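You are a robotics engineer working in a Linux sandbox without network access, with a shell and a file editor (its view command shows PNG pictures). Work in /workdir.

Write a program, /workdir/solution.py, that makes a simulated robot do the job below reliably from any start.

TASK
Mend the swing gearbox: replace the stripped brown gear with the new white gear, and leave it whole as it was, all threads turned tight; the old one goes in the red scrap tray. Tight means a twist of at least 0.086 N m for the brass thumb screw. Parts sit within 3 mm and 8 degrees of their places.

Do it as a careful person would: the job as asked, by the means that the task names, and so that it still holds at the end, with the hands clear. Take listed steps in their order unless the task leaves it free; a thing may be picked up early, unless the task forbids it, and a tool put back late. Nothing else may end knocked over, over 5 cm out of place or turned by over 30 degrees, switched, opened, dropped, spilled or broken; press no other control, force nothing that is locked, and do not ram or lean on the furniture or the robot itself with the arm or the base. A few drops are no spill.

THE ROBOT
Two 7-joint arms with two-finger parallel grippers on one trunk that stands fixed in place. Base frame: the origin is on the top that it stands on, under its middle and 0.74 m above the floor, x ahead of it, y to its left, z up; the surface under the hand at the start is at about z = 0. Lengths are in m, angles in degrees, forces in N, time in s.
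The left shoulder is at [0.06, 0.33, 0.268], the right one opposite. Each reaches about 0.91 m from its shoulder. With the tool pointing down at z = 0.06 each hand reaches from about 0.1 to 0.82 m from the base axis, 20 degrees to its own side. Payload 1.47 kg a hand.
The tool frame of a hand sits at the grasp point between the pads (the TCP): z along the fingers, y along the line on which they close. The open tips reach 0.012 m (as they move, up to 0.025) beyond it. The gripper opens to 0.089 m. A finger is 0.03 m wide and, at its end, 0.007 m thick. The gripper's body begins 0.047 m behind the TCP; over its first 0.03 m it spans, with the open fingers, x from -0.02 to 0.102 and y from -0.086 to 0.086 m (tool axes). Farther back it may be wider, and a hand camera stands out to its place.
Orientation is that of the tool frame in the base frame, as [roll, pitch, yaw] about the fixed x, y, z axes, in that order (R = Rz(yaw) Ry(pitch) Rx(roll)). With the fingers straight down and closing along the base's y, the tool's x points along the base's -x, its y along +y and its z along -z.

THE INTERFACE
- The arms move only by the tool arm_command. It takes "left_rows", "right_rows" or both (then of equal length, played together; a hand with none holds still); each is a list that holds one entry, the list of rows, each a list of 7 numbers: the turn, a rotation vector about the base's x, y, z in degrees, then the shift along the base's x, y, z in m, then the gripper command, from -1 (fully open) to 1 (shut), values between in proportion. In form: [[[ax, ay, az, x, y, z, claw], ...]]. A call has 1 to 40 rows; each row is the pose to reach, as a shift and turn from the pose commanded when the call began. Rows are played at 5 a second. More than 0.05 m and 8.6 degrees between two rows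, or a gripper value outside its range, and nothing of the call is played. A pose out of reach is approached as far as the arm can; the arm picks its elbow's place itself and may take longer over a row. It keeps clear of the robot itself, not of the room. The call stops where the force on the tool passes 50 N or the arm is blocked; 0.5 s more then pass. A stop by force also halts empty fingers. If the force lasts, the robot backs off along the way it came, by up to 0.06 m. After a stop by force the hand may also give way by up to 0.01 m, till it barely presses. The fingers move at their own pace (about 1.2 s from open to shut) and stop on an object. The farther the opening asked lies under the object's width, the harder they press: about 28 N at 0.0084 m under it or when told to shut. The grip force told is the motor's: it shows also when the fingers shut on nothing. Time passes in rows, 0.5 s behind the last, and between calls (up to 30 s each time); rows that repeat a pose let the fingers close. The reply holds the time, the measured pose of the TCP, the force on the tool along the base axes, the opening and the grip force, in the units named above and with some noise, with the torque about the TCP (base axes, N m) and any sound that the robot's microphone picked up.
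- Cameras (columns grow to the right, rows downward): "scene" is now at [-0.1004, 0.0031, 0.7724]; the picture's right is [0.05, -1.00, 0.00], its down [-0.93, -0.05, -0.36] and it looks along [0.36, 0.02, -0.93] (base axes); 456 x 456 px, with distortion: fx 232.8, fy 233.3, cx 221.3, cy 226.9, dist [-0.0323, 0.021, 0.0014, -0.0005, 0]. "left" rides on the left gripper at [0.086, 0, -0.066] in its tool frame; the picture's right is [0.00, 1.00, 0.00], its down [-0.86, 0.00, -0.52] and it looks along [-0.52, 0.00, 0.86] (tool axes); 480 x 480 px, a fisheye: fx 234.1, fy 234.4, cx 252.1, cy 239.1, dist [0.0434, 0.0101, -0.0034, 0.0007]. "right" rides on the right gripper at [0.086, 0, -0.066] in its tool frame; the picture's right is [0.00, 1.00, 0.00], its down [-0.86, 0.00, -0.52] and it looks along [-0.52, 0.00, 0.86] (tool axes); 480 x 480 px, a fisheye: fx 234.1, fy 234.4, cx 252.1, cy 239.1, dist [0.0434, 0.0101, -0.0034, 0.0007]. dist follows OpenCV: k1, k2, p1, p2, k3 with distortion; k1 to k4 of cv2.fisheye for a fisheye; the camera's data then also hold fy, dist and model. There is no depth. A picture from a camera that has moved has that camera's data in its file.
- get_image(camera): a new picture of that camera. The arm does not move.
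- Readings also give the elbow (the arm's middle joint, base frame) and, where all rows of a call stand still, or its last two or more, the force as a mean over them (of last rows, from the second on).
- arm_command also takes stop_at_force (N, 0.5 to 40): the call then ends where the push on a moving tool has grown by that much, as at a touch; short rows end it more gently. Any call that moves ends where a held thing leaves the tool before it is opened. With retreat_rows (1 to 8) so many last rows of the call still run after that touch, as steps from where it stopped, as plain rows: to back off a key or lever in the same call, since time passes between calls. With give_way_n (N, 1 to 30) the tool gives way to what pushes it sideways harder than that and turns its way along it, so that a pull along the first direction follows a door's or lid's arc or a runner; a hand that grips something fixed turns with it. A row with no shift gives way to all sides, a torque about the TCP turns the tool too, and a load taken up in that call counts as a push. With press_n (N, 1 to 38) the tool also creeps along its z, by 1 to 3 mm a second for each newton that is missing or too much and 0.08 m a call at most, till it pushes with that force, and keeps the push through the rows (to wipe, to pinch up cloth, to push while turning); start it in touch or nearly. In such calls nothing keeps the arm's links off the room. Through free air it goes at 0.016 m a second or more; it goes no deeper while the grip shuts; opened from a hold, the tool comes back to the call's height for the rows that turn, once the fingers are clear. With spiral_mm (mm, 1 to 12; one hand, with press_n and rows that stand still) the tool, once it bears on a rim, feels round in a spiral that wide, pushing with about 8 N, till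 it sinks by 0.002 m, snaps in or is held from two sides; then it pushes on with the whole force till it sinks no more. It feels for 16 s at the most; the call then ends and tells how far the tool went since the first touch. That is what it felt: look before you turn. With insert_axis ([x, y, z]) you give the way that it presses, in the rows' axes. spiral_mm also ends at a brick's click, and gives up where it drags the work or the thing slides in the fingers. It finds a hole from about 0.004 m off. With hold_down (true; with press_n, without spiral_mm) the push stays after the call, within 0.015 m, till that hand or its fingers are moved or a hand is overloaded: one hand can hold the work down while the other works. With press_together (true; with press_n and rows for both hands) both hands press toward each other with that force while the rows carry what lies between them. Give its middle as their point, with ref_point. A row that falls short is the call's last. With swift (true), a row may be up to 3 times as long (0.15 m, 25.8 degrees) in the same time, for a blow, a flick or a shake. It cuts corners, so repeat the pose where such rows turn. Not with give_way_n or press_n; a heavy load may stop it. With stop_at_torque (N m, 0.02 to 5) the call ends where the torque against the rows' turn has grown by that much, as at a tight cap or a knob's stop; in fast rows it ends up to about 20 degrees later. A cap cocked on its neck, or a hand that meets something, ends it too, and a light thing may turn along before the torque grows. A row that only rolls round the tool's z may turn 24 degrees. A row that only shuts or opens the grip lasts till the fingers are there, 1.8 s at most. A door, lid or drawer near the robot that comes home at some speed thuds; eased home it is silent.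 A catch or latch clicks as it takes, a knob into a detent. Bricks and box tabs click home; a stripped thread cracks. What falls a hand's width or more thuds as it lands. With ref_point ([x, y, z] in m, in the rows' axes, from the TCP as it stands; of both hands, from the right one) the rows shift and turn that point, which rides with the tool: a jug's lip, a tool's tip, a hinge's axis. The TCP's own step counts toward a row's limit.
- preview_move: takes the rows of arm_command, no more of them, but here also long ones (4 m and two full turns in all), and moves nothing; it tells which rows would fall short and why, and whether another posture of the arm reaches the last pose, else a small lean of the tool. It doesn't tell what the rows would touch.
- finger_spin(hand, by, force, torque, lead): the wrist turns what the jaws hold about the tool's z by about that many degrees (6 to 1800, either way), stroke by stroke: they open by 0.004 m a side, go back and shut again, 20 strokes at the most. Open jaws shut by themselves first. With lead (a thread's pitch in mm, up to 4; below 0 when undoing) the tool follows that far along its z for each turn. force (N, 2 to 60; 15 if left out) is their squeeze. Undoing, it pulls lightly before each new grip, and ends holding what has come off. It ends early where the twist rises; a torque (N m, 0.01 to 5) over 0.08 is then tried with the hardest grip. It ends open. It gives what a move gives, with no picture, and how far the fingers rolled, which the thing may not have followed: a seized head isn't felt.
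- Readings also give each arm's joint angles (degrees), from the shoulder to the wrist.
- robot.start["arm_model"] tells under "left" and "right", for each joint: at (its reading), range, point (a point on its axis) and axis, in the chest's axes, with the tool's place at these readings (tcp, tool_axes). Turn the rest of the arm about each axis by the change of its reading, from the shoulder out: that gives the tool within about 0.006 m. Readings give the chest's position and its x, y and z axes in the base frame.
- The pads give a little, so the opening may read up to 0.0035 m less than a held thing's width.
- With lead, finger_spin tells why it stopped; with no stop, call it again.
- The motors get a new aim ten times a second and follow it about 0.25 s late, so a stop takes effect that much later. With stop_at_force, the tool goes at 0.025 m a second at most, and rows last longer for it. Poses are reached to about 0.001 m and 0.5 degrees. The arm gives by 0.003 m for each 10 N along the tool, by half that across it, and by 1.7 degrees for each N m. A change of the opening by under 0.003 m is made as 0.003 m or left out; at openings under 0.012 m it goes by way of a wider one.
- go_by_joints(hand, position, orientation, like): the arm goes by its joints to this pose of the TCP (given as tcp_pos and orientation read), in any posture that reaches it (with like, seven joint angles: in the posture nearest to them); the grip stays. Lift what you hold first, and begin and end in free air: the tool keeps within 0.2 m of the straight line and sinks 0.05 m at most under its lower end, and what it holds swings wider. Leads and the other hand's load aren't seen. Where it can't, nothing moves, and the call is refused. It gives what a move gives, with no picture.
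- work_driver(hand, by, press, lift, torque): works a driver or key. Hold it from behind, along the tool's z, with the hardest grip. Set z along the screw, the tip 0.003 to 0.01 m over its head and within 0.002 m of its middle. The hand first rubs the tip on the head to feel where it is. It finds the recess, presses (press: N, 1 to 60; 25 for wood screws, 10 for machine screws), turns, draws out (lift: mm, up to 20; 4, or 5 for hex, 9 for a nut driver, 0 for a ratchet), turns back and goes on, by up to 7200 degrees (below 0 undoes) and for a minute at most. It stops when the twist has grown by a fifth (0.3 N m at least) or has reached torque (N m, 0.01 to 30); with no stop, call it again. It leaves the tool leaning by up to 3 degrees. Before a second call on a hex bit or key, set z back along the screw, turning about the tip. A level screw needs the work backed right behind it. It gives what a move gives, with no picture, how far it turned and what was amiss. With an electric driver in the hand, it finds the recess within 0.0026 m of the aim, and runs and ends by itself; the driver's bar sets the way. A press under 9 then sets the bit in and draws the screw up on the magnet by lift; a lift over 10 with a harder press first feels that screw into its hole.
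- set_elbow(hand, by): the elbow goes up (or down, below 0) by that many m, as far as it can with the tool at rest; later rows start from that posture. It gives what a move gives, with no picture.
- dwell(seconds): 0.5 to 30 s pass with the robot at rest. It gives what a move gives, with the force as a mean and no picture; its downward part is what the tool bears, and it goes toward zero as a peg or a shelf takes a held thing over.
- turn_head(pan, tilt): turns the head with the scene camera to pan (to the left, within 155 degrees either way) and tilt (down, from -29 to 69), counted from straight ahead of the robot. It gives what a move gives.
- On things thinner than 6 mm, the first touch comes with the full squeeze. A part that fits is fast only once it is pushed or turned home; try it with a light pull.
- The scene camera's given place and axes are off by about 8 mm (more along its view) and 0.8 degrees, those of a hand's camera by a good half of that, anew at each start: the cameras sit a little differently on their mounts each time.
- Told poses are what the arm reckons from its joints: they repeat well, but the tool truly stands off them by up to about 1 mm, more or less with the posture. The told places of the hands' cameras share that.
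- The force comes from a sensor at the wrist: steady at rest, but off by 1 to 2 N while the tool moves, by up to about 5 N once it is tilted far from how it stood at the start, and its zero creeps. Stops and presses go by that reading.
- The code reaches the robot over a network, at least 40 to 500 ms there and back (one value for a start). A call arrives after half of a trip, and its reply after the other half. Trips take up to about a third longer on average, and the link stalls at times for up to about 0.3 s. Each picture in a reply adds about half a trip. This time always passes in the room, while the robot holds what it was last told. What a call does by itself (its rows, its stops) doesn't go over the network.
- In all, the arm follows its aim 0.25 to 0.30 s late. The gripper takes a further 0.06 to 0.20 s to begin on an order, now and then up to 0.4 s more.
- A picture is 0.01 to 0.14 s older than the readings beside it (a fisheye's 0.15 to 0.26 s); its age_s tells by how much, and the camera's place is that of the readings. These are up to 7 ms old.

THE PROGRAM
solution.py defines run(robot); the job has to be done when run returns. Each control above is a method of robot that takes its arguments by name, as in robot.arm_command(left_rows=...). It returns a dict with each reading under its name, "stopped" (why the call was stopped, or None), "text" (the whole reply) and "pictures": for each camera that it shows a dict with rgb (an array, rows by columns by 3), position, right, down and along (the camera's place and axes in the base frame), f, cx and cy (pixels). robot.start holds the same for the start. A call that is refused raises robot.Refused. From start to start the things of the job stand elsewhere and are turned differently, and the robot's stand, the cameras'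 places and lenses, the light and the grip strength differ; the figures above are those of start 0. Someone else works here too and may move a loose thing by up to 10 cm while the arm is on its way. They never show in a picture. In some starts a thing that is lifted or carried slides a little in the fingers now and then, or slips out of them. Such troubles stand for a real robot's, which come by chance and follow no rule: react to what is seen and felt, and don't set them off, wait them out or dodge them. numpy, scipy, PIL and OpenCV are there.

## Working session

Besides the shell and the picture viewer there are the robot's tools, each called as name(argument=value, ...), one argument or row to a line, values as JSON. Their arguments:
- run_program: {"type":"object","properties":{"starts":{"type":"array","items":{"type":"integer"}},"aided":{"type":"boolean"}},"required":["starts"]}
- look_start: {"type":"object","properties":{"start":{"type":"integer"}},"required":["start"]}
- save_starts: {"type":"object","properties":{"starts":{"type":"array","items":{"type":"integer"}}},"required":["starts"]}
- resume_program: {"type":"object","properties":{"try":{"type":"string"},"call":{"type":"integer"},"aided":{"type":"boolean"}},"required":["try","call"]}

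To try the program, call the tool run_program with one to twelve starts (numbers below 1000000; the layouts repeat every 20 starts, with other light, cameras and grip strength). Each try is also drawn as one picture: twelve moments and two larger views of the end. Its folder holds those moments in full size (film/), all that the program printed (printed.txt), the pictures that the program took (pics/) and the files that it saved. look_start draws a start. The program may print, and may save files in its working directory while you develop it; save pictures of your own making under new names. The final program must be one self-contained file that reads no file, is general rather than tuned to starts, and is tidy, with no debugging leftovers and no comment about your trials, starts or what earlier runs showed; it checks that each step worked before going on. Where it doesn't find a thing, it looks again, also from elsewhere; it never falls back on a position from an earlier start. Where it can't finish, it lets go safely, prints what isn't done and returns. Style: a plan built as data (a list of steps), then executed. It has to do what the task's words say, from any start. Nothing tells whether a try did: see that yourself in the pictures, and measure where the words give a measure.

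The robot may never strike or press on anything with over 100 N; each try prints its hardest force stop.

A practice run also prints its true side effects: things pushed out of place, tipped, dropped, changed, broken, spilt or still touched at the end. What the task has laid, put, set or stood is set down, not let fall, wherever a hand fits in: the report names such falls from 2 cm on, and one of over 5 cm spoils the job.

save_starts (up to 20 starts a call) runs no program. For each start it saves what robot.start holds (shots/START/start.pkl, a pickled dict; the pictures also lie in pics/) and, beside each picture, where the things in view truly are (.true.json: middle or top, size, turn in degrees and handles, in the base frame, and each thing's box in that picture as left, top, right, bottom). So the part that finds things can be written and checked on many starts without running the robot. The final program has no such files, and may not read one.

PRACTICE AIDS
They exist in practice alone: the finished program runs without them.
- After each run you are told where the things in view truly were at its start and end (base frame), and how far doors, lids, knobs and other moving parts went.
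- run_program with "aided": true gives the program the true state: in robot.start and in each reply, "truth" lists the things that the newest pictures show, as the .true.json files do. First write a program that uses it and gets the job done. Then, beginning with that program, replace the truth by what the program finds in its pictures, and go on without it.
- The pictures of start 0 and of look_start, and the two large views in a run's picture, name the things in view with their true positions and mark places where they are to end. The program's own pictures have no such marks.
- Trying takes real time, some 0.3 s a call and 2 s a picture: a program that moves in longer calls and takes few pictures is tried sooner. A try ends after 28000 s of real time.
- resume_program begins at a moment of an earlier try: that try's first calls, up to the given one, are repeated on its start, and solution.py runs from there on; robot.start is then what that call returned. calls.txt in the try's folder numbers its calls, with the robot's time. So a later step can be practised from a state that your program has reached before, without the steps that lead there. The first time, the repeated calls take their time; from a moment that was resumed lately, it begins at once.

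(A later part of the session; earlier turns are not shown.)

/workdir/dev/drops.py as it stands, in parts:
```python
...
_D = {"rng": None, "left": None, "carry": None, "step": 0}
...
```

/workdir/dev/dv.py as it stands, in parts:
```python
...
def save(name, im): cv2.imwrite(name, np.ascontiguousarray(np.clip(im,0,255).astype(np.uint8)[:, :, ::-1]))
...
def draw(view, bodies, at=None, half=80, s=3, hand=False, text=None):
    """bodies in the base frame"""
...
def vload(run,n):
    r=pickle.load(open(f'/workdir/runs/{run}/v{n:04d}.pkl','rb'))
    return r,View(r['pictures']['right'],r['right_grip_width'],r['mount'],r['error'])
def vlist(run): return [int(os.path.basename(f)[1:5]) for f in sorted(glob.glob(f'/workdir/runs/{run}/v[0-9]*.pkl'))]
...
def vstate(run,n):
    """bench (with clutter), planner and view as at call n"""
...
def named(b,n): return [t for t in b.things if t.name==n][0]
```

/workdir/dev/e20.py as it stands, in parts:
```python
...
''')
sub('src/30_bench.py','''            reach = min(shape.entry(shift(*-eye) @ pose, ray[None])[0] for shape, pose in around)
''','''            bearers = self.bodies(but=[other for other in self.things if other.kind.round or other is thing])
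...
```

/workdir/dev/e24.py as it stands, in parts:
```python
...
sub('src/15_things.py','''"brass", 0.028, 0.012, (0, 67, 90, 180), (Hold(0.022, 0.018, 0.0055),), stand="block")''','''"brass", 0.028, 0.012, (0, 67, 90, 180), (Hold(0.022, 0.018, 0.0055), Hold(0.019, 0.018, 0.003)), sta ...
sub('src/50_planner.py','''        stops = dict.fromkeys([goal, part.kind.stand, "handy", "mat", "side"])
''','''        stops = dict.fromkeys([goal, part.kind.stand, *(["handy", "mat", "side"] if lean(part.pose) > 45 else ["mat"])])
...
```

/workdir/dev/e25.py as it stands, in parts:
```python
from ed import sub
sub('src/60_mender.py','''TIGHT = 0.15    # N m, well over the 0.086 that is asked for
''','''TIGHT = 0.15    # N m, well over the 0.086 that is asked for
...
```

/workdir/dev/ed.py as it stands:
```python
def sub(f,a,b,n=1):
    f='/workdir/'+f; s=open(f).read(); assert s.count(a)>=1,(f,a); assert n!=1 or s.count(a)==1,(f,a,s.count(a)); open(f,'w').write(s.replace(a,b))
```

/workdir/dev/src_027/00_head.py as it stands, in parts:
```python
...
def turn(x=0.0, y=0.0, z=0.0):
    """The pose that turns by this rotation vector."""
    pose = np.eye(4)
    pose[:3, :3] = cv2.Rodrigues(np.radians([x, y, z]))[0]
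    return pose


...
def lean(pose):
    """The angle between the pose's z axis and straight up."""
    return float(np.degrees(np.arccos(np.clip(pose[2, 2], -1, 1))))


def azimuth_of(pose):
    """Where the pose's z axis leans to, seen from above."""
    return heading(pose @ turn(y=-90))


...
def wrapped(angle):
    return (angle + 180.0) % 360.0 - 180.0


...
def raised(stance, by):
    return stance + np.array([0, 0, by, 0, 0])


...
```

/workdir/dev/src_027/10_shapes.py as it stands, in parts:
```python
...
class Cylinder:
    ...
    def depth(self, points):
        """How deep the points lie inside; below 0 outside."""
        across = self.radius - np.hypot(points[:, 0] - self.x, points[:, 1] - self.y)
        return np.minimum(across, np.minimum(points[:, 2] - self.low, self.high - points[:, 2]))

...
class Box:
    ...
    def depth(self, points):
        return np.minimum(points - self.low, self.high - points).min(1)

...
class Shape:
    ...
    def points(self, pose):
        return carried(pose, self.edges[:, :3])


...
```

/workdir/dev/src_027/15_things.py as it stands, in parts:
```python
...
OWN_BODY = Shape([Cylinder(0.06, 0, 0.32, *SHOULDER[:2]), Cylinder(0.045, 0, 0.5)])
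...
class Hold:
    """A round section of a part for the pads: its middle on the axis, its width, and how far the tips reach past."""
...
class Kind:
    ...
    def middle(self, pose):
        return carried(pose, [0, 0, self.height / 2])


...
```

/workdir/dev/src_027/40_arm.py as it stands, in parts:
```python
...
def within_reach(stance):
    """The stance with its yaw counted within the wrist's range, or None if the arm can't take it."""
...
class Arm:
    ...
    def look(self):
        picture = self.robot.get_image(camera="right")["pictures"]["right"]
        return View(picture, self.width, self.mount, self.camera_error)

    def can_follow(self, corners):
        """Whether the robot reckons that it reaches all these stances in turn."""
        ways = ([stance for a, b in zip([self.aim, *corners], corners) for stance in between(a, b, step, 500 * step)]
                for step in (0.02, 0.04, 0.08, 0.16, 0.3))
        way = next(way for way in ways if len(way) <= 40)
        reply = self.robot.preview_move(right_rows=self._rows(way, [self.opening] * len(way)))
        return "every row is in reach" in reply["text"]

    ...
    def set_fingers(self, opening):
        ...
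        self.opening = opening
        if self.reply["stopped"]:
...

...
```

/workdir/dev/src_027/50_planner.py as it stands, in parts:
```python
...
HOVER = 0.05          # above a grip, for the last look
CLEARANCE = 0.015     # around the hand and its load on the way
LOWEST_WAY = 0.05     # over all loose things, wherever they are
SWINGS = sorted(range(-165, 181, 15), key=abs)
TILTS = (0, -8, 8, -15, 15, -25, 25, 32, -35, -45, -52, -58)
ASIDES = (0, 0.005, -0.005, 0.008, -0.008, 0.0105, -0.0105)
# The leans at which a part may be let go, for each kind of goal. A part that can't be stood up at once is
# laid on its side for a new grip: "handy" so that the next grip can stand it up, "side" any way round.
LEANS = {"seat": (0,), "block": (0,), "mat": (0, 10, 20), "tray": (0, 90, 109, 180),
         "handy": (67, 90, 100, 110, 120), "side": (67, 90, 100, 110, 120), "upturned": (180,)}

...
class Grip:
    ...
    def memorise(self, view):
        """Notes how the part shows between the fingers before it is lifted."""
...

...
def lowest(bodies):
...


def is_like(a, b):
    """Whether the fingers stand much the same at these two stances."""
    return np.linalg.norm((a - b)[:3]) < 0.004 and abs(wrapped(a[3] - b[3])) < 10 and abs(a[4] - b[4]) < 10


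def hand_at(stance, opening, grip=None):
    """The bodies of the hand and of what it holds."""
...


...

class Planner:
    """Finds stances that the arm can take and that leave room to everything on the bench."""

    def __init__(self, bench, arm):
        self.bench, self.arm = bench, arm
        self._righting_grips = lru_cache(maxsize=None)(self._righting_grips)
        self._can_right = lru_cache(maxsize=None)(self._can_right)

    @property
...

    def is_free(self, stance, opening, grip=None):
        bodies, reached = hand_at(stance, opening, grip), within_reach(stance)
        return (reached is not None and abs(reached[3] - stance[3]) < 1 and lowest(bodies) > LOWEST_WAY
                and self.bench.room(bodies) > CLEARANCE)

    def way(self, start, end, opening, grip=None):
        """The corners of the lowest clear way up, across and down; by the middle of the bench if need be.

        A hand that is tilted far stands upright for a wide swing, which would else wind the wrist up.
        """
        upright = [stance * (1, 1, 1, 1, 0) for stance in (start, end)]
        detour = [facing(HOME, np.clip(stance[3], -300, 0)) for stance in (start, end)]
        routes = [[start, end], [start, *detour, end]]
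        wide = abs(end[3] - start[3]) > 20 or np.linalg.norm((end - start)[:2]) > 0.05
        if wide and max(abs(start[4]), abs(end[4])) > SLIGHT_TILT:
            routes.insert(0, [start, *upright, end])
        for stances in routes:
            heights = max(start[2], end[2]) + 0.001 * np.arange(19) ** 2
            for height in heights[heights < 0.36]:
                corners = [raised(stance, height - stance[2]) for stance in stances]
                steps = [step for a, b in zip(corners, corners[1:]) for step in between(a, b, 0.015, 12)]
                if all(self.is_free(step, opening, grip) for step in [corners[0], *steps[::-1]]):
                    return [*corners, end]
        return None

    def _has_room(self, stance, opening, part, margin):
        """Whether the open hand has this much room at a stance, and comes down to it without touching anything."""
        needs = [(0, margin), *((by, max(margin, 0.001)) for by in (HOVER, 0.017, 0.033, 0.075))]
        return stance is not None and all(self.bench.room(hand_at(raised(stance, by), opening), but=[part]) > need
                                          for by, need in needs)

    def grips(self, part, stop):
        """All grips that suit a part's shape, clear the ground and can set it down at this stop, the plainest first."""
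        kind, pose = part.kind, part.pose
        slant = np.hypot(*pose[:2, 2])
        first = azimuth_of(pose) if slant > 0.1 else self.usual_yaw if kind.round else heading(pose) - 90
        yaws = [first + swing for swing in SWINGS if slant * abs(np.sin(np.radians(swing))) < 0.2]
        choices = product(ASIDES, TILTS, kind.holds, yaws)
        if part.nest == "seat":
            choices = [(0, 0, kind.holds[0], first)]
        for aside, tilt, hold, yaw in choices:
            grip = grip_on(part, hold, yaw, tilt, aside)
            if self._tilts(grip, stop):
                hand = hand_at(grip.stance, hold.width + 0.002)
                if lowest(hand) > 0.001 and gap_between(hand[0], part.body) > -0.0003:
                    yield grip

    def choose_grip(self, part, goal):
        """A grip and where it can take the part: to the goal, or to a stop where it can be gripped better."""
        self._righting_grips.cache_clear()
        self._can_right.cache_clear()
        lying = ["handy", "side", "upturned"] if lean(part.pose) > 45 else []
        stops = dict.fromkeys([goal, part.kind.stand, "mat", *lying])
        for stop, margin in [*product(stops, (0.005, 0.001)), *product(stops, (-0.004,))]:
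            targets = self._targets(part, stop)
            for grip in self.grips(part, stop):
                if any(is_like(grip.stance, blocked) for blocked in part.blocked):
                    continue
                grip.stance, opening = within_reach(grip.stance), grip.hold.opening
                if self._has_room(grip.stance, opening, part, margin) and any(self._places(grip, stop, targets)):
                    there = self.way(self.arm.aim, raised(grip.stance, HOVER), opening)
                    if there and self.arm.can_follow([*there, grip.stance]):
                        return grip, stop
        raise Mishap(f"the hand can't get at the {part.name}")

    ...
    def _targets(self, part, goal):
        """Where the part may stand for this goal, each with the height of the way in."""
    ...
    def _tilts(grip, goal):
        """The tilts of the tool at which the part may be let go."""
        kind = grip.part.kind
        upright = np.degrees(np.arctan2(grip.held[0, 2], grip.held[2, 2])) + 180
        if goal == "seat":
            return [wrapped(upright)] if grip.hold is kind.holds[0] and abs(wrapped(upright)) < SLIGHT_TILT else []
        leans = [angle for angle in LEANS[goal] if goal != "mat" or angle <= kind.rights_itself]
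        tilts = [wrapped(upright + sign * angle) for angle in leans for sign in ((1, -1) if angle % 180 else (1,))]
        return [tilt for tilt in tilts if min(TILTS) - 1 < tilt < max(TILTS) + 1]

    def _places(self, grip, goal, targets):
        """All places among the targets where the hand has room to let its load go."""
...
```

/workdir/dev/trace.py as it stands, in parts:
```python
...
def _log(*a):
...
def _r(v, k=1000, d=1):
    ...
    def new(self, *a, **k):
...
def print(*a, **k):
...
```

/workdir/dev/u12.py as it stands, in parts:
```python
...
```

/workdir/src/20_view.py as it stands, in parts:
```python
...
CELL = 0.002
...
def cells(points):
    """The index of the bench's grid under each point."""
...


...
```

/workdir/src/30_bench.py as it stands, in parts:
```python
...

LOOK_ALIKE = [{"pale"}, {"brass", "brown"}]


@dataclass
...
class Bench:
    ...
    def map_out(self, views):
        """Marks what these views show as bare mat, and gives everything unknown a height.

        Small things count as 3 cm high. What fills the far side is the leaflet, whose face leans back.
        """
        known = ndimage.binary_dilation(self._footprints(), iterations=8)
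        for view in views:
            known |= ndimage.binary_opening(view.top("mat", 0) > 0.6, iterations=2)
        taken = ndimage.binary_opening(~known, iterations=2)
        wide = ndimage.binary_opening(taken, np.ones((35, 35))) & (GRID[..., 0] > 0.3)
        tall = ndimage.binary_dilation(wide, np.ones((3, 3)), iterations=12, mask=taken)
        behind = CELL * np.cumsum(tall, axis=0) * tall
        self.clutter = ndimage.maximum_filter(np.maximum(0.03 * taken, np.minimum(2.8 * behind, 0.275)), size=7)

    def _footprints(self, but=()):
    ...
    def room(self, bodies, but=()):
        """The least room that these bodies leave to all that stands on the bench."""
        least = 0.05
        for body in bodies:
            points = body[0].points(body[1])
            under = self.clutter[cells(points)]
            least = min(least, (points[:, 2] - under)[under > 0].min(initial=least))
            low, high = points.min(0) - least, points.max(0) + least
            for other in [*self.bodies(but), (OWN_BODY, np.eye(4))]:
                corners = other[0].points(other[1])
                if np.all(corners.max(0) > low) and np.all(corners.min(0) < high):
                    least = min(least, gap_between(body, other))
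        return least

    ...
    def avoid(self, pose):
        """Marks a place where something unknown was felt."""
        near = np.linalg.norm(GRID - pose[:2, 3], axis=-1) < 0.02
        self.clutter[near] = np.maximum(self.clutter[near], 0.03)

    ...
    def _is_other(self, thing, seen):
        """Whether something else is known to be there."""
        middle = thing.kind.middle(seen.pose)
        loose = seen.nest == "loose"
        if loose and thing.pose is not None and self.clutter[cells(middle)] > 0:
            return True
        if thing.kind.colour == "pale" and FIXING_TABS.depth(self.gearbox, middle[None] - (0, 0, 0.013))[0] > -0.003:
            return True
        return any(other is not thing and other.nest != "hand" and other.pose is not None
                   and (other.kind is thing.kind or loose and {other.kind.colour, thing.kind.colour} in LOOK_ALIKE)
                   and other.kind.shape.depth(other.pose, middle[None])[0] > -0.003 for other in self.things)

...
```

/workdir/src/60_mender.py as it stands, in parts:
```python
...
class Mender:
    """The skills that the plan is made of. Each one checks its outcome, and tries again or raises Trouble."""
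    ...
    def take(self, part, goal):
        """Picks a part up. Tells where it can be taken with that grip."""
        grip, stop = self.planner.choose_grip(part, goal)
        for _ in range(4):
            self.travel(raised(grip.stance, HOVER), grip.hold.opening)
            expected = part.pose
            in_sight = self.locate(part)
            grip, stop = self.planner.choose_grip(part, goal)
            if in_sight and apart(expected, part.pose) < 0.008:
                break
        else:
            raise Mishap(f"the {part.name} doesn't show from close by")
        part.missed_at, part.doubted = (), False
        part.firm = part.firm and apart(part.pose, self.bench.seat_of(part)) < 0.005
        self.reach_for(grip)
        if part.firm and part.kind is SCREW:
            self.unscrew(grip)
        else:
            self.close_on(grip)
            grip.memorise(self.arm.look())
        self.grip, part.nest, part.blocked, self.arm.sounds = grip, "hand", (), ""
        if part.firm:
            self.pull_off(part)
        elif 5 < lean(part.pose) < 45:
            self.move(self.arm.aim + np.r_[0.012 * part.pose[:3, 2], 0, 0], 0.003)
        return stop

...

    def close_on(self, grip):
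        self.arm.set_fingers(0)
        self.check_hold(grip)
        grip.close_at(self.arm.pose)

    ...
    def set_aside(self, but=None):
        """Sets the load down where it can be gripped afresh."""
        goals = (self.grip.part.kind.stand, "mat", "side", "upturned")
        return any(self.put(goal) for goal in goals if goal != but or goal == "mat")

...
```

```bash
cd /workdir/dev && python3 - <<'E'
from ed import sub
# --- the robot's own body is judged apart from the things
sub('src/30_bench.py','''            for other in [*self.bodies(but), (OWN_BODY, np.eye(4))]:
''','''            for other in self.bodies(but):
''')
sub('src/50_planner.py','''def is_like(a, b):''','''def own_room(bodies):
    """The least room that these bodies leave to the robot's trunk and the arm's foot."""
    return -max(OWN_BODY.depth(np.eye(4), shape.points(pose)).max() for shape, pose in bodies)


def is_like(a, b):''')
sub('src/50_planner.py','''    def is_free(self, stance, opening, grip=None):
        bodies, reached = hand_at(stance, opening, grip), within_reach(stance)
        return (reached is not None and abs(reached[3] - stance[3]) < 1 and lowest(bodies) > LOWEST_WAY
                and self.bench.room(bodies) > CLEARANCE)
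''','''    def is_free(self, stance, opening, grip=None, own_clearance=CLEARANCE):
        bodies, reached = hand_at(stance, opening, grip), within_reach(stance)
        return (reached is not None and abs(reached[3] - stance[3]) < 1 and lowest(bodies) > LOWEST_WAY
                and own_room(bodies) > own_clearance and self.bench.room(bodies) > CLEARANCE)
''')
sub('src/50_planner.py','''        A hand that is tilted far stands upright for a wide swing, which would else wind the wrist up.
        """
''','''        A hand that is tilted far stands upright for a wide swing, which would else wind the wrist up.
        The way may keep as near to the robot's own body as its ends are.
        """
        own_clearance = min(CLEARANCE, *(own_room(hand_at(stance, opening, grip)) - 0.002 for stance in (start, end)))
''')
sub('src/50_planner.py','''                if all(self.is_free(step, opening, grip) for step in [corners[0], *steps[::-1]]):''',
'''                if all(self.is_free(step, opening, grip, own_clearance) for step in [corners[0], *steps[::-1]]):''')
sub('src/50_planner.py','''        needs = [(0, margin), *((by, max(margin, 0.001)) for by in (HOVER, 0.017, 0.033, 0.075))]
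        return stance is not None and all(self.bench.room(hand_at(raised(stance, by), opening), but=[part]) > need
                                          for by, need in needs)
''','''        def room(by):
            hand = hand_at(raised(stance, by), opening)
            return min(own_room(hand), self.bench.room(hand, but=[part]))
        return (stance is not None and room(0) > margin
                and all(room(by) > max(margin, 0.001) for by in (HOVER, 0.017, 0.033, 0.075)))
''')
# --- rough grips
sub('src/50_planner.py','''        choices = product(ASIDES, TILTS, kind.holds, yaws)
        if part.nest == "seat":
            choices = [(0, 0, kind.holds[0], first)]
        for aside, tilt, hold, yaw in choices:
''','''        holds = list(product(kind.holds, yaws))
        if stop == "clear":
            holds = [(rough_hold(part, first + swing), first + swing) for swing in SWINGS if kind.round]
        choices = [(0, 0, holds[0])] if part.nest == "seat" else product(ASIDES, TILTS, holds)
        for aside, tilt, (hold, yaw) in choices:
''')
sub('src/50_planner.py','''class Planner:''','''def rough_hold(part, yaw):
    """A hold on the whole of a part, however it lies between fingers that face this yaw."""
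    across = (part.kind.shape.points(part.pose) - part.kind.middle(part.pose)) @ turn(z=yaw)[:3, 1]
    return Hold(part.kind.height / 2, 2 * np.abs(across).max(), 0.004)


class Planner:''')
sub('src/50_planner.py','''        for stop, margin in [*product(stops, (0.005, 0.001)), *product(stops, (-0.004,))]:
''','''        stops = dict.fromkeys([goal, part.kind.stand, "mat", *lying, *["clear"] * (part.nest != "seat")])
        for stop, margin in [*product(stops, (0.005, 0.001)), *product(stops, (-0.004,))]:
''')
sub('src/50_planner.py','''        stops = dict.fromkeys([goal, part.kind.stand, "mat", *lying])
''','')
sub('src/50_planner.py','''        leans = [angle for angle in LEANS[goal]''','''        if goal == "clear":
            return [grip.stance[4]]
        leans = [angle for angle in LEANS[goal]''')
E
python3 u12.py "029_start50,far screw,seat" "026_start17,white gear,seat" "026_start2,far screw,block" "026_start14,knob,seat" "026_start7,white gear,seat" "029_start47,cover,seat"
```

```text
029_start50 far screw fallen [ 449. -245.    9.] 90 48
   [ 446. -245.   29.  -12.    8.] 0.03256518847821729 clear room 19.3 2
   [ 441. -244.   29.  -12.    8.] 0.03256518847821729 clear room 19.5 2
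   [ 440. -246.   29. -177.  -45.] 0.03176731991747182 clear room 17.1 3
026_start17 white gear fallen [ 460. -202.   11.] 109 -163
   the hand can't get at the white gear 9
026_start2 far screw loose [ 372. -130.   31.] 69 93
   [ 382. -132.   50.  -12.  -15.] 0.032403833452609825 clear room 1.1 22
   [ 382. -132.   50. -192.   15.] 0.032403833452609825 clear room 1.1 24
   [ 385. -133.   48.  -12.  -25.] 0.032403833452609825 clear room -2.0 37
026_start14 knob fallen [285. -91.  32.] 0 0
   the hand can't get at the knob 73
026_start7 white gear fallen [ 280. -104.   68.] 71 -178
   [ 284. -105.   90. -193.   32.] 0.03088610851184667 clear room 1.2 17
   [ 257. -105.   86. -178.  -58.] 0.014 seat room -2.9 21
   [ 260. -105.   91. -178.  -58.] 0.014 seat room -2.9 21
029_start47 cover loose [106.  24.   8.] 0 0
   [ 106.   22.   31. -105.    8.] 0.0235 seat room 19.3 0
   [ 105.   22.   31. -120.    8.] 0.0235 seat room 26.0 0
   [ 105.   23.   31. -135.    8.] 0.0235 seat room 24.6 0
```

```bash
cd /workdir/dev && cat > u13.py <<'E'
from dv import *
import time
for run,name,goal in [a.split(',') for a in sys.argv[1:]]:
    ns=vlist(run); b,pl,v,r=vstate(run,ns[-1]); part=named(b,name)
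    print(run,name,part.nest,np.round(part.kind.middle(part.pose)*1000),round(lean(part.pose)),round(azimuth_of(part.pose)),'gearbox',np.round(b.gearbox[:2,3]*1000))
    i,j=cells(part.kind.middle(part.pose)); print(np.round(b.clutter[i-10:i+30:2,j]*1000))
    res=[]
    for stop in ('side','clear'):
        for g in pl.grips(part,stop):
            s=within_reach(g.stance)
            if s is None: continue
            h=hand_at(s,g.hold.opening)
            c=b.clutter; b.clutter=c*0; r1=b.room(h,but=[part]); b.clutter=c
            pts=h[0][0].points(h[0][1]); u=c[cells(pts)]; d=np.where(u>0,pts[:,2]-u,1); k=d.argmin()
            res.append((min(r1,d[k]),r1,d[k],pts[k],stop,s,g.hold.width))
    res.sort(key=lambda x:-x[0])
    for x in res[:8]: print('  ',np.round(np.array(x[:3])*1000,1),np.round(x[3]*1000),x[4],np.round(x[5]*[1000,1000,1000,1,1]),round(x[6],4))
    save(f'x_{run}.png',np.hstack([draw(vload(run,n)[1],[part.body],at=part.kind.middle(part.pose),half=120,s=2) for n in ns[-3:]]))
E
python3 u13.py "026_start17,white gear,seat" "026_start14,knob,seat"; python3 -c "
from PIL import Image
a=Image.open('x_026_start17.png');b=Image.open('x_026_start14.png');W=Image.new('RGB',(a.width,2*a.height));W.paste(a,(0,0));W.paste(b,(0,a.height));W.save('x.png')"
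```

```text
026_start17 white gear fallen [ 460. -202.   11.] 109 -163 gearbox [ 323. -220.]
[  0.   0.   0.   0.   0.   0.   0.   0.   0.   0.  30.  30.  34.  45.
  56.  67.  78.  90. 101. 112.]
   [-12.3  -5.5 -12.3] [ 480. -214.   18.] clear [ 457. -203.   34. -163.  -35.] 0.0254
   [-12.6  -6.8 -12.6] [ 480. -214.   17.] clear [ 455. -203.   33. -163.  -35.] 0.0254
   [-13.2  -8.2 -13.2] [ 479. -214.   17.] clear [ 453. -204.   31. -163.  -35.] 0.0254
   [-15.2 -11.5 -15.2] [ 482. -221.   15.] clear [ 454. -206.   33. -148.  -45.] 0.0309
   [-15.6 -15.6 -14.6] [ 481. -222.   15.] side [ 459. -202.   34. -163.  -45.] 0.025
   [-15.6 -11.9 -15.6] [ 482. -221.   14.] clear [ 453. -207.   31. -148.  -45.] 0.0309
   [-15.8  -7.  -15.8] [ 479. -214.   14.] side [ 456. -203.   31. -163.  -35.] 0.025
   [-15.9 -15.9  -9.8] [ 481. -222.   20.] clear [ 453. -204.   33. -163.  -45.] 0.0254
026_start14 knob fallen [285. -91.  32.] 0 0 gearbox [ 323. -120.]
[0. 0. 0. 0. 0. 0. 0. 0. 0. 0. 0. 0. 0. 0. 0. 0. 0. 0. 0. 0.]
   [9.e-01 9.e-01 1.e+03] [223. -31.  68.] clear [ 264.  -91.   43. -180.  -35.] 0.0196
   [9.e-01 9.e-01 1.e+03] [223. -31.  68.] side [ 264.  -91.   43. -180.  -35.] 0.0198
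   [2.e-01 2.e-01 1.e+03] [247. -19.  78.] clear [ 267.  -86.   47. -195.  -25.] 0.0196
   [2.e-01 2.e-01 1.e+03] [ 251. -144.   95.] clear [267. -86.  47. -15.  25.] 0.0196
   [2.e-01 2.e-01 1.e+03] [ 251. -144.   95.] side [267. -86.  47. -15.  25.] 0.0198
   [-2.e-01 -2.e-01  1.e+03] [263.  -9.  60.] clear [ 273.  -84.   49. -210.  -52.] 0.0196
   [-2.e-01 -2.e-01  1.e+03] [ 258. -151.   92.] clear [265. -91.  44.  -0.  32.] 0.0196
   [-2.e-01 -2.e-01  1.e+03] [ 258. -151.   92.] side [265. -91.  44.  -0.  32.] 0.0198
```

View /workdir/dev/x.png

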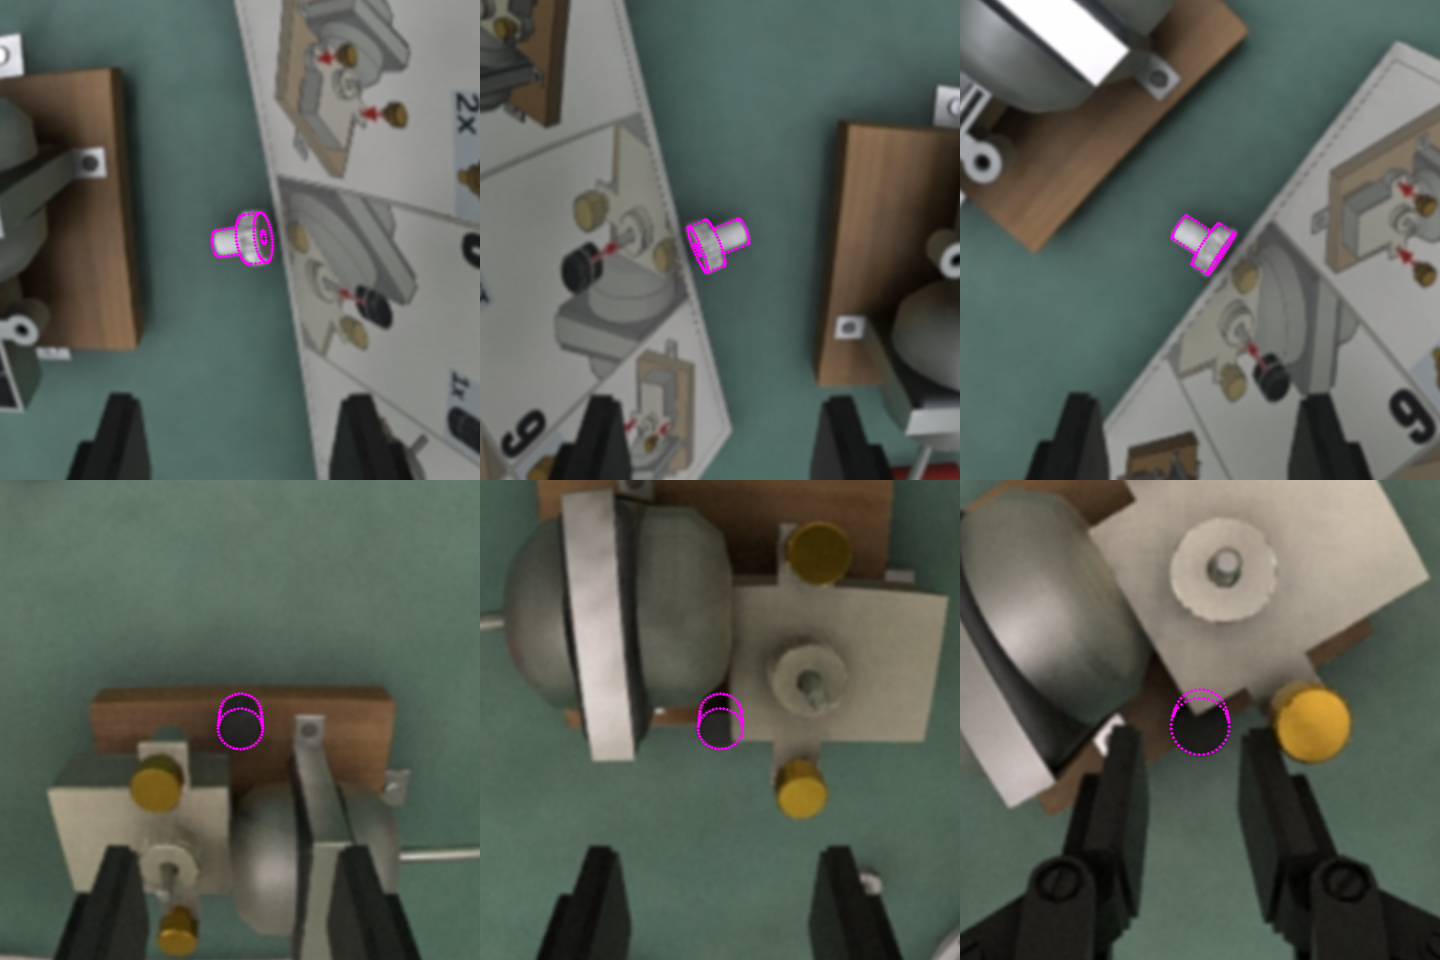

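```bash
cd /workdir/dev && python3 - <<'E'
from ed import sub
sub('src/30_bench.py','''LOOK_ALIKE = [{"pale"}, {"brass", "brown"}]
''','''LOOK_ALIKE = [{"pale"}, {"brass", "brown"}]
SMALL = 0.03  # the height that a small unknown thing is taken to have
''')
sub('src/30_bench.py','''        Small things count as 3 cm high. What fills the far side is the leaflet, whose face leans back.
''','''        What fills the far side is the leaflet, whose face leans back. All else is small.
''')
sub('src/30_bench.py','''        behind = CELL * np.cumsum(tall, axis=0) * tall
        self.clutter = ndimage.maximum_filter(np.maximum(0.03 * taken, np.minimum(2.8 * behind, 0.275)), size=7)
''','''        face = np.minimum(2.8 * CELL * np.cumsum(tall, axis=0), 0.275)
        self.clutter = ndimage.maximum_filter(np.where(tall, face, SMALL * taken), size=7)
''')
sub('src/30_bench.py','np.maximum(self.clutter[near], 0.03)','np.maximum(self.clutter[near], SMALL)')
sub('src/30_bench.py','self.clutter[cells(middle)] > 0:','self.clutter[cells(middle)] >= SMALL:')
sub('src/60_mender.py','''            self.close_on(grip)
            grip.memorise(self.arm.look())
''','''            self.close_on(grip, rough=stop == "clear")
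            grip.memorise(self.arm.look())
''')
sub('src/60_mender.py','''    def close_on(self, grip):
        self.arm.set_fingers(0)
''','''    def close_on(self, grip, rough=False):
        self.arm.set_fingers(0)
        if rough and 0.006 < self.arm.width < grip.hold.width:
            grip.hold = replace(grip.hold, width=self.arm.width)
''')
sub('src/60_mender.py','''"mat", "side", "upturned")
''','''"mat", "side", "upturned", "clear")
''')
sub('src/50_planner.py','''# laid on its side for a new grip: "handy" so that the next grip can stand it up, "side" any way round.
''','''# laid on its side for a new grip: "handy" so that the next grip can stand it up, "side" any way round.
# One that lies in a tight spot is first just moved "clear" of it, with a rough grip and leaning as it does.
''')
E
python3 u13.py "026_start17,white gear,seat" | head -6; python3 u12.py "026_start17,white gear,seat"
cat > rough.py <<'E'

# ======================================================================== development: takes each fallen part roughly first
_choose0 = Planner.choose_grip
_R = {}
def _choose(self, part, goal):
    key = (part.name, _D.get("last"))
    if part.nest == "fallen" and part.kind.round and lean(part.pose) > 45 and _D.get("last") is not None and _R.get(key) != "done":
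        swing = _R.setdefault(key, float(_D["rng"].choice([30, 45, 60, 75, 90, -30, -45, -60, -75])))
        targets = self._targets(part, "clear")
        for grip in self.grips(part, "clear"):
            if abs(wrapped(2 * (grip.stance[3] - azimuth_of(part.pose) - swing))) < 1:
                grip.stance, opening = within_reach(grip.stance), grip.hold.opening
                if self._has_room(grip.stance, opening, part, 0.003) and any(self._places(grip, "clear", targets)):
                    there = self.way(self.arm.aim, raised(grip.stance, HOVER), opening)
                    if there and self.arm.can_follow([*there, grip.stance]):
                        _log("  ROUGH", part.name, "swing", swing, "lean", round(lean(part.pose)), _r(grip.stance[:3]), _r(grip.stance[3:], 1), round(grip.hold.width, 4))
                        return grip, "clear"
    return _choose0(self, part, goal)
Planner.choose_grip = _choose
_close0 = Mender.close_on
def _close(self, grip, rough=False):
    if rough: _R[(grip.part.name, _D.get("last"))] = "done"
    return _close0(self, grip, rough)
Mender.close_on = _close
E
cd ..; dev/build.sh dev/trace.py dev/drops.py dev/rough.py; nproc
```

```text
026_start17 white gear fallen [ 460. -202.   11.] 109 -163 gearbox [ 323. -220.]
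[  0.   0.   0.   0.   0.   0.   0.   0.   0.   0.  11.  22.  34.  45.
  56.  67.  78.  90. 101. 112.]
   [-6.8 -6.8 -6.6] [ 487. -218.   21.] clear [ 455. -203.   33. -163.  -35.] 0.0254
   [-8.2 -8.2  2.9] [ 484. -217.   20.] clear [ 453. -204.   31. -163.  -35.] 0.0254
   [-8.6 -7.  -8.6] [ 488. -218.   19.] side [ 456. -203.   31. -163.  -35.] 0.025
026_start17 white gear fallen [ 460. -202.   11.] 109 -163
   the hand can't get at the white gear 9
1997 solution.py
2
```

run_program(
  starts=[47,50,51,56,58,59,60,61],
  aided=true,
)

```text
start 47: the program ran to its end; ended at 1453 s after 833 calls; force stops 0; side effects: none; picture: runs/030_start47/film.png
truly, at the start (base frame, m): white gear middle [0.331, -0.145, 0.013], turned 81.0 degrees; cream gearbox cover middle [0.273, -0.083, 0.081], turned -90.0 degrees; brass thumb screw middle [0.233, -0.07, 0.081], turned -90.0 degrees; brass thumb screw middle [0.313, -0.07, 0.081], turned -90.0 degrees; black swing knob middle [0.273, -0.07, 0.105], turned -90.0 degrees; red scrap tray top [0.253, 0.185, 0.004], turned -90.0 degrees; leaflet middle [0.538, 0.045, 0.133], turned -101.0 degrees; screw block middle [0.318, -0.305, 0.009], turned -90.0 degrees; red scrap tray middle [0.253, 0.185, 0.012], turned -90.0 degrees; black dimmer knob middle [0.303, 0.345, 0.008], turned -90.0 degrees
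truly, at the end (base frame, m): white gear middle [0.273, -0.07, 0.069], turned 82.0 degrees; cream gearbox cover middle [0.273, -0.083, 0.081], turned -91.0 degrees; brass thumb screw middle [0.233, -0.07, 0.081], turned 40.0 degrees; brass thumb screw middle [0.313, -0.07, 0.081], turned -64.0 degrees; black swing knob middle [0.273, -0.07, 0.105], turned 54.0 degrees; stripped brown gear middle [0.253, 0.184, 0.017], turned -90.0 degrees; red scrap tray top [0.253, 0.185, 0.004], turned -90.0 degrees; red scrap tray middle [0.253, 0.185, 0.012], turned -90.0 degrees; white socket module middle [0.223, 0.46, 0.015], turned -90.0 degrees; black dimmer knob middle [0.303, 0.345, 0.008], turned -90.0 degrees; grey dimmer module middle [0.303, 0.47, 0.02], turned -90.0 degrees; leaflet middle [0.538, 0.045, 0.133], turned -101.0 degrees; cream fan regulator middle [0.223, 0.375, 0.02], turned -90.0 degrees; blue regulator knob middle [0.303, 0.405, 0.008], turned -55.0 degrees; fan switchboard middle [0.283, 0.65, 0.023], turned -90.0 degrees
26 87 216 Mishap: the far screw slipped out of the fingers.
413 444 477 516 560 596 633 Mishap: the near screw slipped out of the fingers.
834 870 973 1083 Mishap: the knob slipped out of the fingers.
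1429 1440 1450

start 50: the program ran to its end; ended at 1285 s after 748 calls; force stops 0; side effects: none; picture: runs/030_start50/film.png
truly, at the start (base frame, m): white gear middle [0.463, 0.012, 0.013], turned 28.0 degrees; cream gearbox cover middle [0.323, -0.133, 0.081], turned -90.0 degrees; brass thumb screw middle [0.283, -0.12, 0.081], turned -90.0 degrees; brass thumb screw middle [0.363, -0.12, 0.081], turned -90.0 degrees; black swing knob middle [0.323, -0.12, 0.105], turned -90.0 degrees; red scrap tray top [0.303, 0.135, 0.004], turned -90.0 degrees; leaflet middle [0.57, -0.232, 0.133], turned -90.0 degrees; screw block middle [0.368, -0.355, 0.009], turned -90.0 degrees; red scrap tray middle [0.303, 0.135, 0.012], turned -90.0 degrees; black dimmer knob middle [0.353, 0.295, 0.008], turned -90.0 degrees; cream fan regulator middle [0.273, 0.325, 0.02], turned -90.0 degrees
truly, at the end (base frame, m): white gear middle [0.323, -0.12, 0.069], turned 28.0 degrees; cream gearbox cover middle [0.323, -0.133, 0.081], turned -90.0 degrees; brass thumb screw middle [0.283, -0.12, 0.081], turned -162.0 degrees; brass thumb screw middle [0.363, -0.12, 0.081], turned -156.0 degrees; black swing knob middle [0.323, -0.12, 0.105], turned -91.0 degrees; stripped brown gear middle [0.303, 0.134, 0.017], turned -90.0 degrees; red scrap tray top [0.303, 0.135, 0.004], turned -90.0 degrees; red scrap tray middle [0.303, 0.135, 0.012], turned -90.0 degrees; black dimmer knob middle [0.353, 0.295, 0.008], turned -90.0 degrees; white socket module middle [0.273, 0.41, 0.015], turned -90.0 degrees; cream fan regulator middle [0.273, 0.325, 0.02], turned -90.0 degrees; fan switchboard middle [0.333, 0.6, 0.023], turned -90.0 degrees; grey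 dimmer module middle [0.353, 0.42, 0.02], turned -90.0 degrees; blue regulator knob middle [0.353, 0.355, 0.008], turned -55.0 degrees; leaflet middle [0.57, -0.232, 0.133], turned -90.0 degrees
27 87 204 Mishap: the far screw slipped out of the fingers.
396 426 460 503 Mishap: the cover slipped out of the fingers.
578 Mishap: the far screw slipped out of the fingers.
874 909 Mishap: the near screw slipped out of the fingers.
982 1016 1113 1214 1259 1272 1281

start 51: the program ran to its end; ended at 470 s after 216 calls; force stops 0; side effects: none; picture: runs/030_start51/film.png
truly, at the start (base frame, m): white gear middle [0.265, 0.053, 0.013], turned 31.0 degrees; cream gearbox cover middle [0.323, -0.033, 0.081], turned -90.0 degrees; brass thumb screw middle [0.283, -0.02, 0.081], turned -90.0 degrees; brass thumb screw middle [0.363, -0.02, 0.081], turned -90.0 degrees; black swing knob middle [0.323, -0.02, 0.105], turned -90.0 degrees; red scrap tray top [0.303, 0.235, 0.004], turned -90.0 degrees; leaflet middle [0.601, -0.108, 0.133], turned -86.0 degrees; red scrap tray middle [0.303, 0.235, 0.012], turned -90.0 degrees; screw block middle [0.368, -0.255, 0.009], turned -90.0 degrees; black dimmer knob middle [0.353, 0.395, 0.008], turned -90.0 degrees; cream fan regulator middle [0.273, 0.425, 0.02], turned -90.0 degrees; blue regulator knob middle [0.353, 0.455, 0.008], turned -55.0 degrees; grey dimmer module middle [0.353, 0.52, 0.02], turned -90.0 degrees; white socket module middle [0.273, 0.51, 0.015], turned -90.0 degrees
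truly, at the end (base frame, m): white gear middle [0.265, 0.053, 0.013], turned 31.0 degrees; cream gearbox cover middle [0.323, -0.033, 0.081], turned -90.0 degrees; brass thumb screw middle [0.506, -0.244, 0.007], turned 112.0 degrees; brass thumb screw middle [0.363, -0.02, 0.081], turned -90.0 degrees; black swing knob middle [0.219, -0.069, 0.01], turned -90.0 degrees; red scrap tray top [0.303, 0.235, 0.004], turned -90.0 degrees; leaflet middle [0.601, -0.108, 0.133], turned -86.0 degrees; screw block middle [0.368, -0.255, 0.009], turned -90.0 degrees; white socket module middle [0.273, 0.51, 0.015], turned -90.0 degrees; cream fan regulator middle [0.273, 0.425, 0.02], turned -90.0 degrees; grey dimmer module middle [0.353, 0.52, 0.02], turned -90.0 degrees; blue regulator knob middle [0.353, 0.455, 0.008], turned -55.0 degrees; black dimmer knob middle [0.353, 0.395, 0.008], turned -90.0 degrees; fan switchboard middle [0.333, 0.7, 0.023], turned -90.0 degrees; red scrap tray middle [0.303, 0.235, 0.012], turned -90.0 degrees
26 87 Mishap: the near screw slipped out of the fingers.
Mishap: the hand can't get at the near screw.
Mishap: the hand can't get at the near screw.
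Mishap: the hand can't get at the near screw.
Mishap: the hand can't get at the near screw.
Mishap: the hand can't get at the near screw.
Mishap: the hand can't get at the near screw.
Mishap: the hand can't get at the near screw.
Stopped: it went wrong 8 times.
Not done: take the near screw out; take the far screw out; lift the cover off; put the brown gear in the scrap tray; fit the white gear; put the cover on; put the far screw in; start the far screw's thread; put the near screw in; start the near screw's thread; tighten the near screw; tighten the far screw; put the knob on; press the knob home; check the work.

start 56: the program ran to its end; ended at 1133 s after 522 calls; force stops 0; side effects: none; picture: runs/030_start56/film.png
truly, at the start (base frame, m): white gear middle [0.103, -0.161, 0.013], turned 130.0 degrees; cream gearbox cover middle [0.323, -0.033, 0.081], turned -90.0 degrees; brass thumb screw middle [0.283, -0.02, 0.081], turned -90.0 degrees; brass thumb screw middle [0.363, -0.02, 0.081], turned -90.0 degrees; black swing knob middle [0.323, -0.02, 0.105], turned -90.0 degrees; red scrap tray top [0.303, 0.235, 0.004], turned -90.0 degrees; leaflet middle [0.511, 0.104, 0.133], turned -89.0 degrees; red scrap tray middle [0.303, 0.235, 0.012], turned -90.0 degrees; black dimmer knob middle [0.353, 0.395, 0.008], turned -90.0 degrees; cream fan regulator middle [0.273, 0.425, 0.02], turned -90.0 degrees; screw block middle [0.368, -0.255, 0.009], turned -90.0 degrees; blue regulator knob middle [0.353, 0.455, 0.008], turned -55.0 degrees
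truly, at the end (base frame, m): white gear middle [0.323, -0.02, 0.069], turned 131.0 degrees; cream gearbox cover middle [0.323, -0.033, 0.081], turned -90.0 degrees; brass thumb screw middle [0.283, -0.02, 0.081], turned 31.0 degrees; brass thumb screw middle [0.363, -0.02, 0.081], turned 35.0 degrees; black swing knob middle [0.323, -0.02, 0.105], turned -88.0 degrees; stripped brown gear middle [0.303, 0.235, 0.017], turned -90.0 degrees; red scrap tray top [0.303, 0.235, 0.004], turned -90.0 degrees; red scrap tray middle [0.303, 0.235, 0.012], turned -90.0 degrees; leaflet middle [0.511, 0.104, 0.133], turned -89.0 degrees; white socket module middle [0.273, 0.51, 0.015], turned -90.0 degrees; black dimmer knob middle [0.353, 0.395, 0.008], turned -90.0 degrees; cream fan regulator middle [0.273, 0.425, 0.02], turned -90.0 degrees; grey dimmer module middle [0.353, 0.52, 0.02], turned -90.0 degrees; blue regulator knob middle [0.353, 0.455, 0.008], turned -55.0 degrees; fan switchboard middle [0.333, 0.7, 0.023], turned -90.0 degrees
33 102 253 403 445 492 568 612 Mishap: the far screw slipped out of the fingers.
714 752 792 831 949 1059 1100 1114 1128

start 58: the program ran to its end; ended at 1095 s after 605 calls; force stops 0; side effects: none; picture: runs/030_start58/film.png
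truly, at the start (base frame, m): white gear middle [0.328, -0.255, 0.013], turned -69.0 degrees; cream gearbox cover middle [0.323, -0.133, 0.081], turned -90.0 degrees; brass thumb screw middle [0.283, -0.12, 0.081], turned -90.0 degrees; brass thumb screw middle [0.363, -0.12, 0.081], turned -90.0 degrees; black swing knob middle [0.323, -0.12, 0.105], turned -90.0 degrees; red scrap tray top [0.303, 0.135, 0.004], turned -90.0 degrees; screw block middle [0.368, -0.355, 0.009], turned -90.0 degrees; red scrap tray middle [0.303, 0.135, 0.012], turned -90.0 degrees; black dimmer knob middle [0.353, 0.295, 0.008], turned -90.0 degrees; leaflet middle [0.587, -0.103, 0.133], turned -77.0 degrees; cream fan regulator middle [0.273, 0.325, 0.02], turned -90.0 degrees; blue regulator knob middle [0.353, 0.355, 0.008], turned -55.0 degrees; grey dimmer module middle [0.353, 0.42, 0.02], turned -90.0 degrees; white socket module middle [0.273, 0.41, 0.015], turned -90.0 degrees
truly, at the end (base frame, m): white gear middle [0.323, -0.12, 0.069], turned -72.0 degrees; cream gearbox cover middle [0.323, -0.133, 0.081], turned -90.0 degrees; brass thumb screw middle [0.283, -0.12, 0.081], turned 52.0 degrees; brass thumb screw middle [0.363, -0.12, 0.081], turned -1.0 degrees; black swing knob middle [0.323, -0.12, 0.105], turned -89.0 degrees; stripped brown gear middle [0.304, 0.134, 0.017], turned -90.0 degrees; red scrap tray top [0.303, 0.135, 0.004], turned -90.0 degrees; red scrap tray middle [0.303, 0.135, 0.012], turned -90.0 degrees; black dimmer knob middle [0.353, 0.295, 0.008], turned -90.0 degrees; white socket module middle [0.273, 0.41, 0.015], turned -90.0 degrees; cream fan regulator middle [0.273, 0.325, 0.02], turned -90.0 degrees; fan switchboard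 middle [0.333, 0.6, 0.023], turned -90.0 degrees; grey dimmer module middle [0.353, 0.42, 0.02], turned -90.0 degrees; blue regulator knob middle [0.353, 0.355, 0.008], turned -55.0 degrees; leaflet middle [0.587, -0.103, 0.133], turned -77.0 degrees
31 95 222 Mishap: the far screw slipped out of the fingers.
392 426 461 Mishap: the white gear slipped out of the fingers.
559 Mishap: the cover slipped out of the fingers.
642 677 714 Mishap: the near screw slipped out of the fingers.
790 825 927 1031 1065 1080 1091

start 59: the program ran to its end; ended at 1424 s after 831 calls; force stops 0; side effects: none; picture: runs/030_start59/film.png
truly, at the start (base frame, m): white gear middle [0.126, -0.142, 0.013], turned -151.0 degrees; cream gearbox cover middle [0.323, -0.183, 0.081], turned -90.0 degrees; brass thumb screw middle [0.283, -0.17, 0.081], turned -90.0 degrees; brass thumb screw middle [0.363, -0.17, 0.081], turned -90.0 degrees; black swing knob middle [0.323, -0.17, 0.105], turned -90.0 degrees; red scrap tray top [0.303, 0.085, 0.004], turned -90.0 degrees; leaflet middle [0.615, -0.091, 0.133], turned -89.0 degrees; screw block middle [0.368, -0.405, 0.009], turned -90.0 degrees; red scrap tray middle [0.303, 0.085, 0.012], turned -90.0 degrees; black dimmer knob middle [0.353, 0.245, 0.008], turned -90.0 degrees
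truly, at the end (base frame, m): white gear middle [0.323, -0.17, 0.069], turned -150.0 degrees; cream gearbox cover middle [0.323, -0.183, 0.081], turned -90.0 degrees; brass thumb screw middle [0.283, -0.17, 0.081], turned 147.0 degrees; brass thumb screw middle [0.363, -0.17, 0.081], turned -159.0 degrees; black swing knob middle [0.323, -0.17, 0.105], turned -91.0 degrees; stripped brown gear middle [0.303, 0.084, 0.017], turned -90.0 degrees; red scrap tray top [0.303, 0.085, 0.004], turned -90.0 degrees; red scrap tray middle [0.303, 0.085, 0.012], turned -90.0 degrees; black dimmer knob middle [0.353, 0.245, 0.008], turned -90.0 degrees; cream fan regulator middle [0.273, 0.275, 0.02], turned -90.0 degrees; fan switchboard middle [0.333, 0.55, 0.023], turned -90.0 degrees; white socket module middle [0.273, 0.36, 0.015], turned -90.0 degrees; leaflet middle [0.615, -0.091, 0.133], turned -89.0 degrees; blue regulator knob middle [0.353, 0.305, 0.008], turned -55.0 degrees; grey dimmer module middle [0.353, 0.37, 0.02], turned -90.0 degrees
30 91 215 Mishap: the far screw slipped out of the fingers.
Mishap: the far screw slipped out of the fingers.
Mishap: the far screw slipped out of the fingers.
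691 724 758 799 838 874 909 Mishap: the near screw slipped out of the fingers.
1118 1156 1261 1361 1397 1411 1421

start 60: the program ran to its end; ended at 546 s after 297 calls; force stops 0; side effects: none; picture: runs/030_start60/film.png
truly, at the start (base frame, m): white gear middle [0.213, -0.068, 0.013], turned -113.0 degrees; cream gearbox cover middle [0.323, -0.133, 0.081], turned -90.0 degrees; brass thumb screw middle [0.283, -0.12, 0.081], turned -90.0 degrees; brass thumb screw middle [0.363, -0.12, 0.081], turned -90.0 degrees; black swing knob middle [0.323, -0.12, 0.105], turned -90.0 degrees; red scrap tray top [0.303, 0.135, 0.004], turned -90.0 degrees; screw block middle [0.368, -0.355, 0.009], turned -90.0 degrees; leaflet middle [0.593, -0.018, 0.133], turned -95.0 degrees; red scrap tray middle [0.303, 0.135, 0.012], turned -90.0 degrees; black dimmer knob middle [0.353, 0.295, 0.008], turned -90.0 degrees; cream fan regulator middle [0.273, 0.325, 0.02], turned -90.0 degrees; blue regulator knob middle [0.353, 0.355, 0.008], turned -55.0 degrees
truly, at the end (base frame, m): black crank gear middle [0.323, -0.144, 0.055], turned -90.0 degrees; white gear middle [0.105, -0.019, 0.011], turned -33.0 degrees; cream gearbox cover middle [0.141, 0.078, 0.009], turned -90.0 degrees; brass thumb screw middle [0.368, -0.378, 0.024], turned -103.0 degrees; brass thumb screw middle [0.369, -0.334, 0.024], turned -89.0 degrees; black swing knob middle [0.221, 0.005, 0.01], turned -90.0 degrees; stripped brown gear middle [0.303, 0.135, 0.017], turned -90.0 degrees; red scrap tray top [0.303, 0.135, 0.004], turned -90.0 degrees; white socket module middle [0.273, 0.41, 0.015], turned -90.0 degrees; screw block middle [0.368, -0.355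, 0.009], turned -90.0 degrees; fan switchboard middle [0.333, 0.6, 0.023], turned -90.0 degrees; grey dimmer module middle [0.353, 0.42, 0.02], turned -90.0 degrees; cream fan regulator middle [0.273, 0.325, 0.02], turned -90.0 degrees; blue regulator knob middle [0.353, 0.355, 0.008], turned -55.0 degrees; cream duct ring middle [0.173, -0.87, 0.017], turned -90.0 degrees; black dimmer knob middle [0.353, 0.295, 0.008], turned -90.0 degrees
28 94 216 339 376 411 Mishap: the white gear slipped out of the fingers.
Stopped: the white gear is nowhere to be seen.
Not done: fit the white gear; put the cover on; put the far screw in; start the far screw's thread; put the near screw in; start the near screw's thread; tighten the near screw; tighten the far screw; put the knob on; press the knob home; check the work.

start 61: the program ran to its end; ended at 972 s after 524 calls; force stops 0; side effects: none; picture: runs/030_start61/film.png
truly, at the start (base frame, m): white gear middle [0.42, -0.003, 0.013], turned -106.0 degrees; cream gearbox cover middle [0.323, -0.033, 0.081], turned -90.0 degrees; brass thumb screw middle [0.283, -0.02, 0.081], turned -90.0 degrees; brass thumb screw middle [0.363, -0.02, 0.081], turned -90.0 degrees; black swing knob middle [0.323, -0.02, 0.105], turned -90.0 degrees; red scrap tray top [0.208, 0.029, 0.004], turned -142.0 degrees; screw block middle [0.368, -0.255, 0.009], turned -90.0 degrees; leaflet middle [0.624, 0.012, 0.133], turned -87.0 degrees; red scrap tray middle [0.208, 0.029, 0.012], turned -142.0 degrees; black dimmer knob middle [0.353, 0.395, 0.008], turned -90.0 degrees
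truly, at the end (base frame, m): white gear middle [0.323, -0.02, 0.069], turned 164.0 degrees; cream gearbox cover middle [0.323, -0.033, 0.081], turned -90.0 degrees; brass thumb screw middle [0.283, -0.02, 0.081], turned 35.0 degrees; brass thumb screw middle [0.363, -0.02, 0.081], turned 17.0 degrees; black swing knob middle [0.323, -0.02, 0.105], turned -90.0 degrees; stripped brown gear middle [0.208, 0.03, 0.017], turned -90.0 degrees; red scrap tray top [0.208, 0.029, 0.004], turned -142.0 degrees; red scrap tray middle [0.208, 0.029, 0.012], turned -142.0 degrees; white socket module middle [0.273, 0.51, 0.015], turned -90.0 degrees; cream fan regulator middle [0.273, 0.425, 0.02], turned -90.0 degrees; grey dimmer module middle [0.353, 0.52, 0.02], turned -90.0 degrees; blue regulator knob middle [0.353, 0.455, 0.008], turned -55.0 degrees; black dimmer knob middle [0.353, 0.395, 0.008], turned -90.0 degrees; screw block middle [0.368, -0.255, 0.009], turned -90.0 degrees; fan switchboard middle [0.333, 0.7, 0.023], turned -90.0 degrees
27 90 213 Mishap: the far screw slipped out of the fingers.
385 418 454 496 533 568 600 Mishap: the near screw slipped out of the fingers.
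677 710 814 916 947 959 968
```

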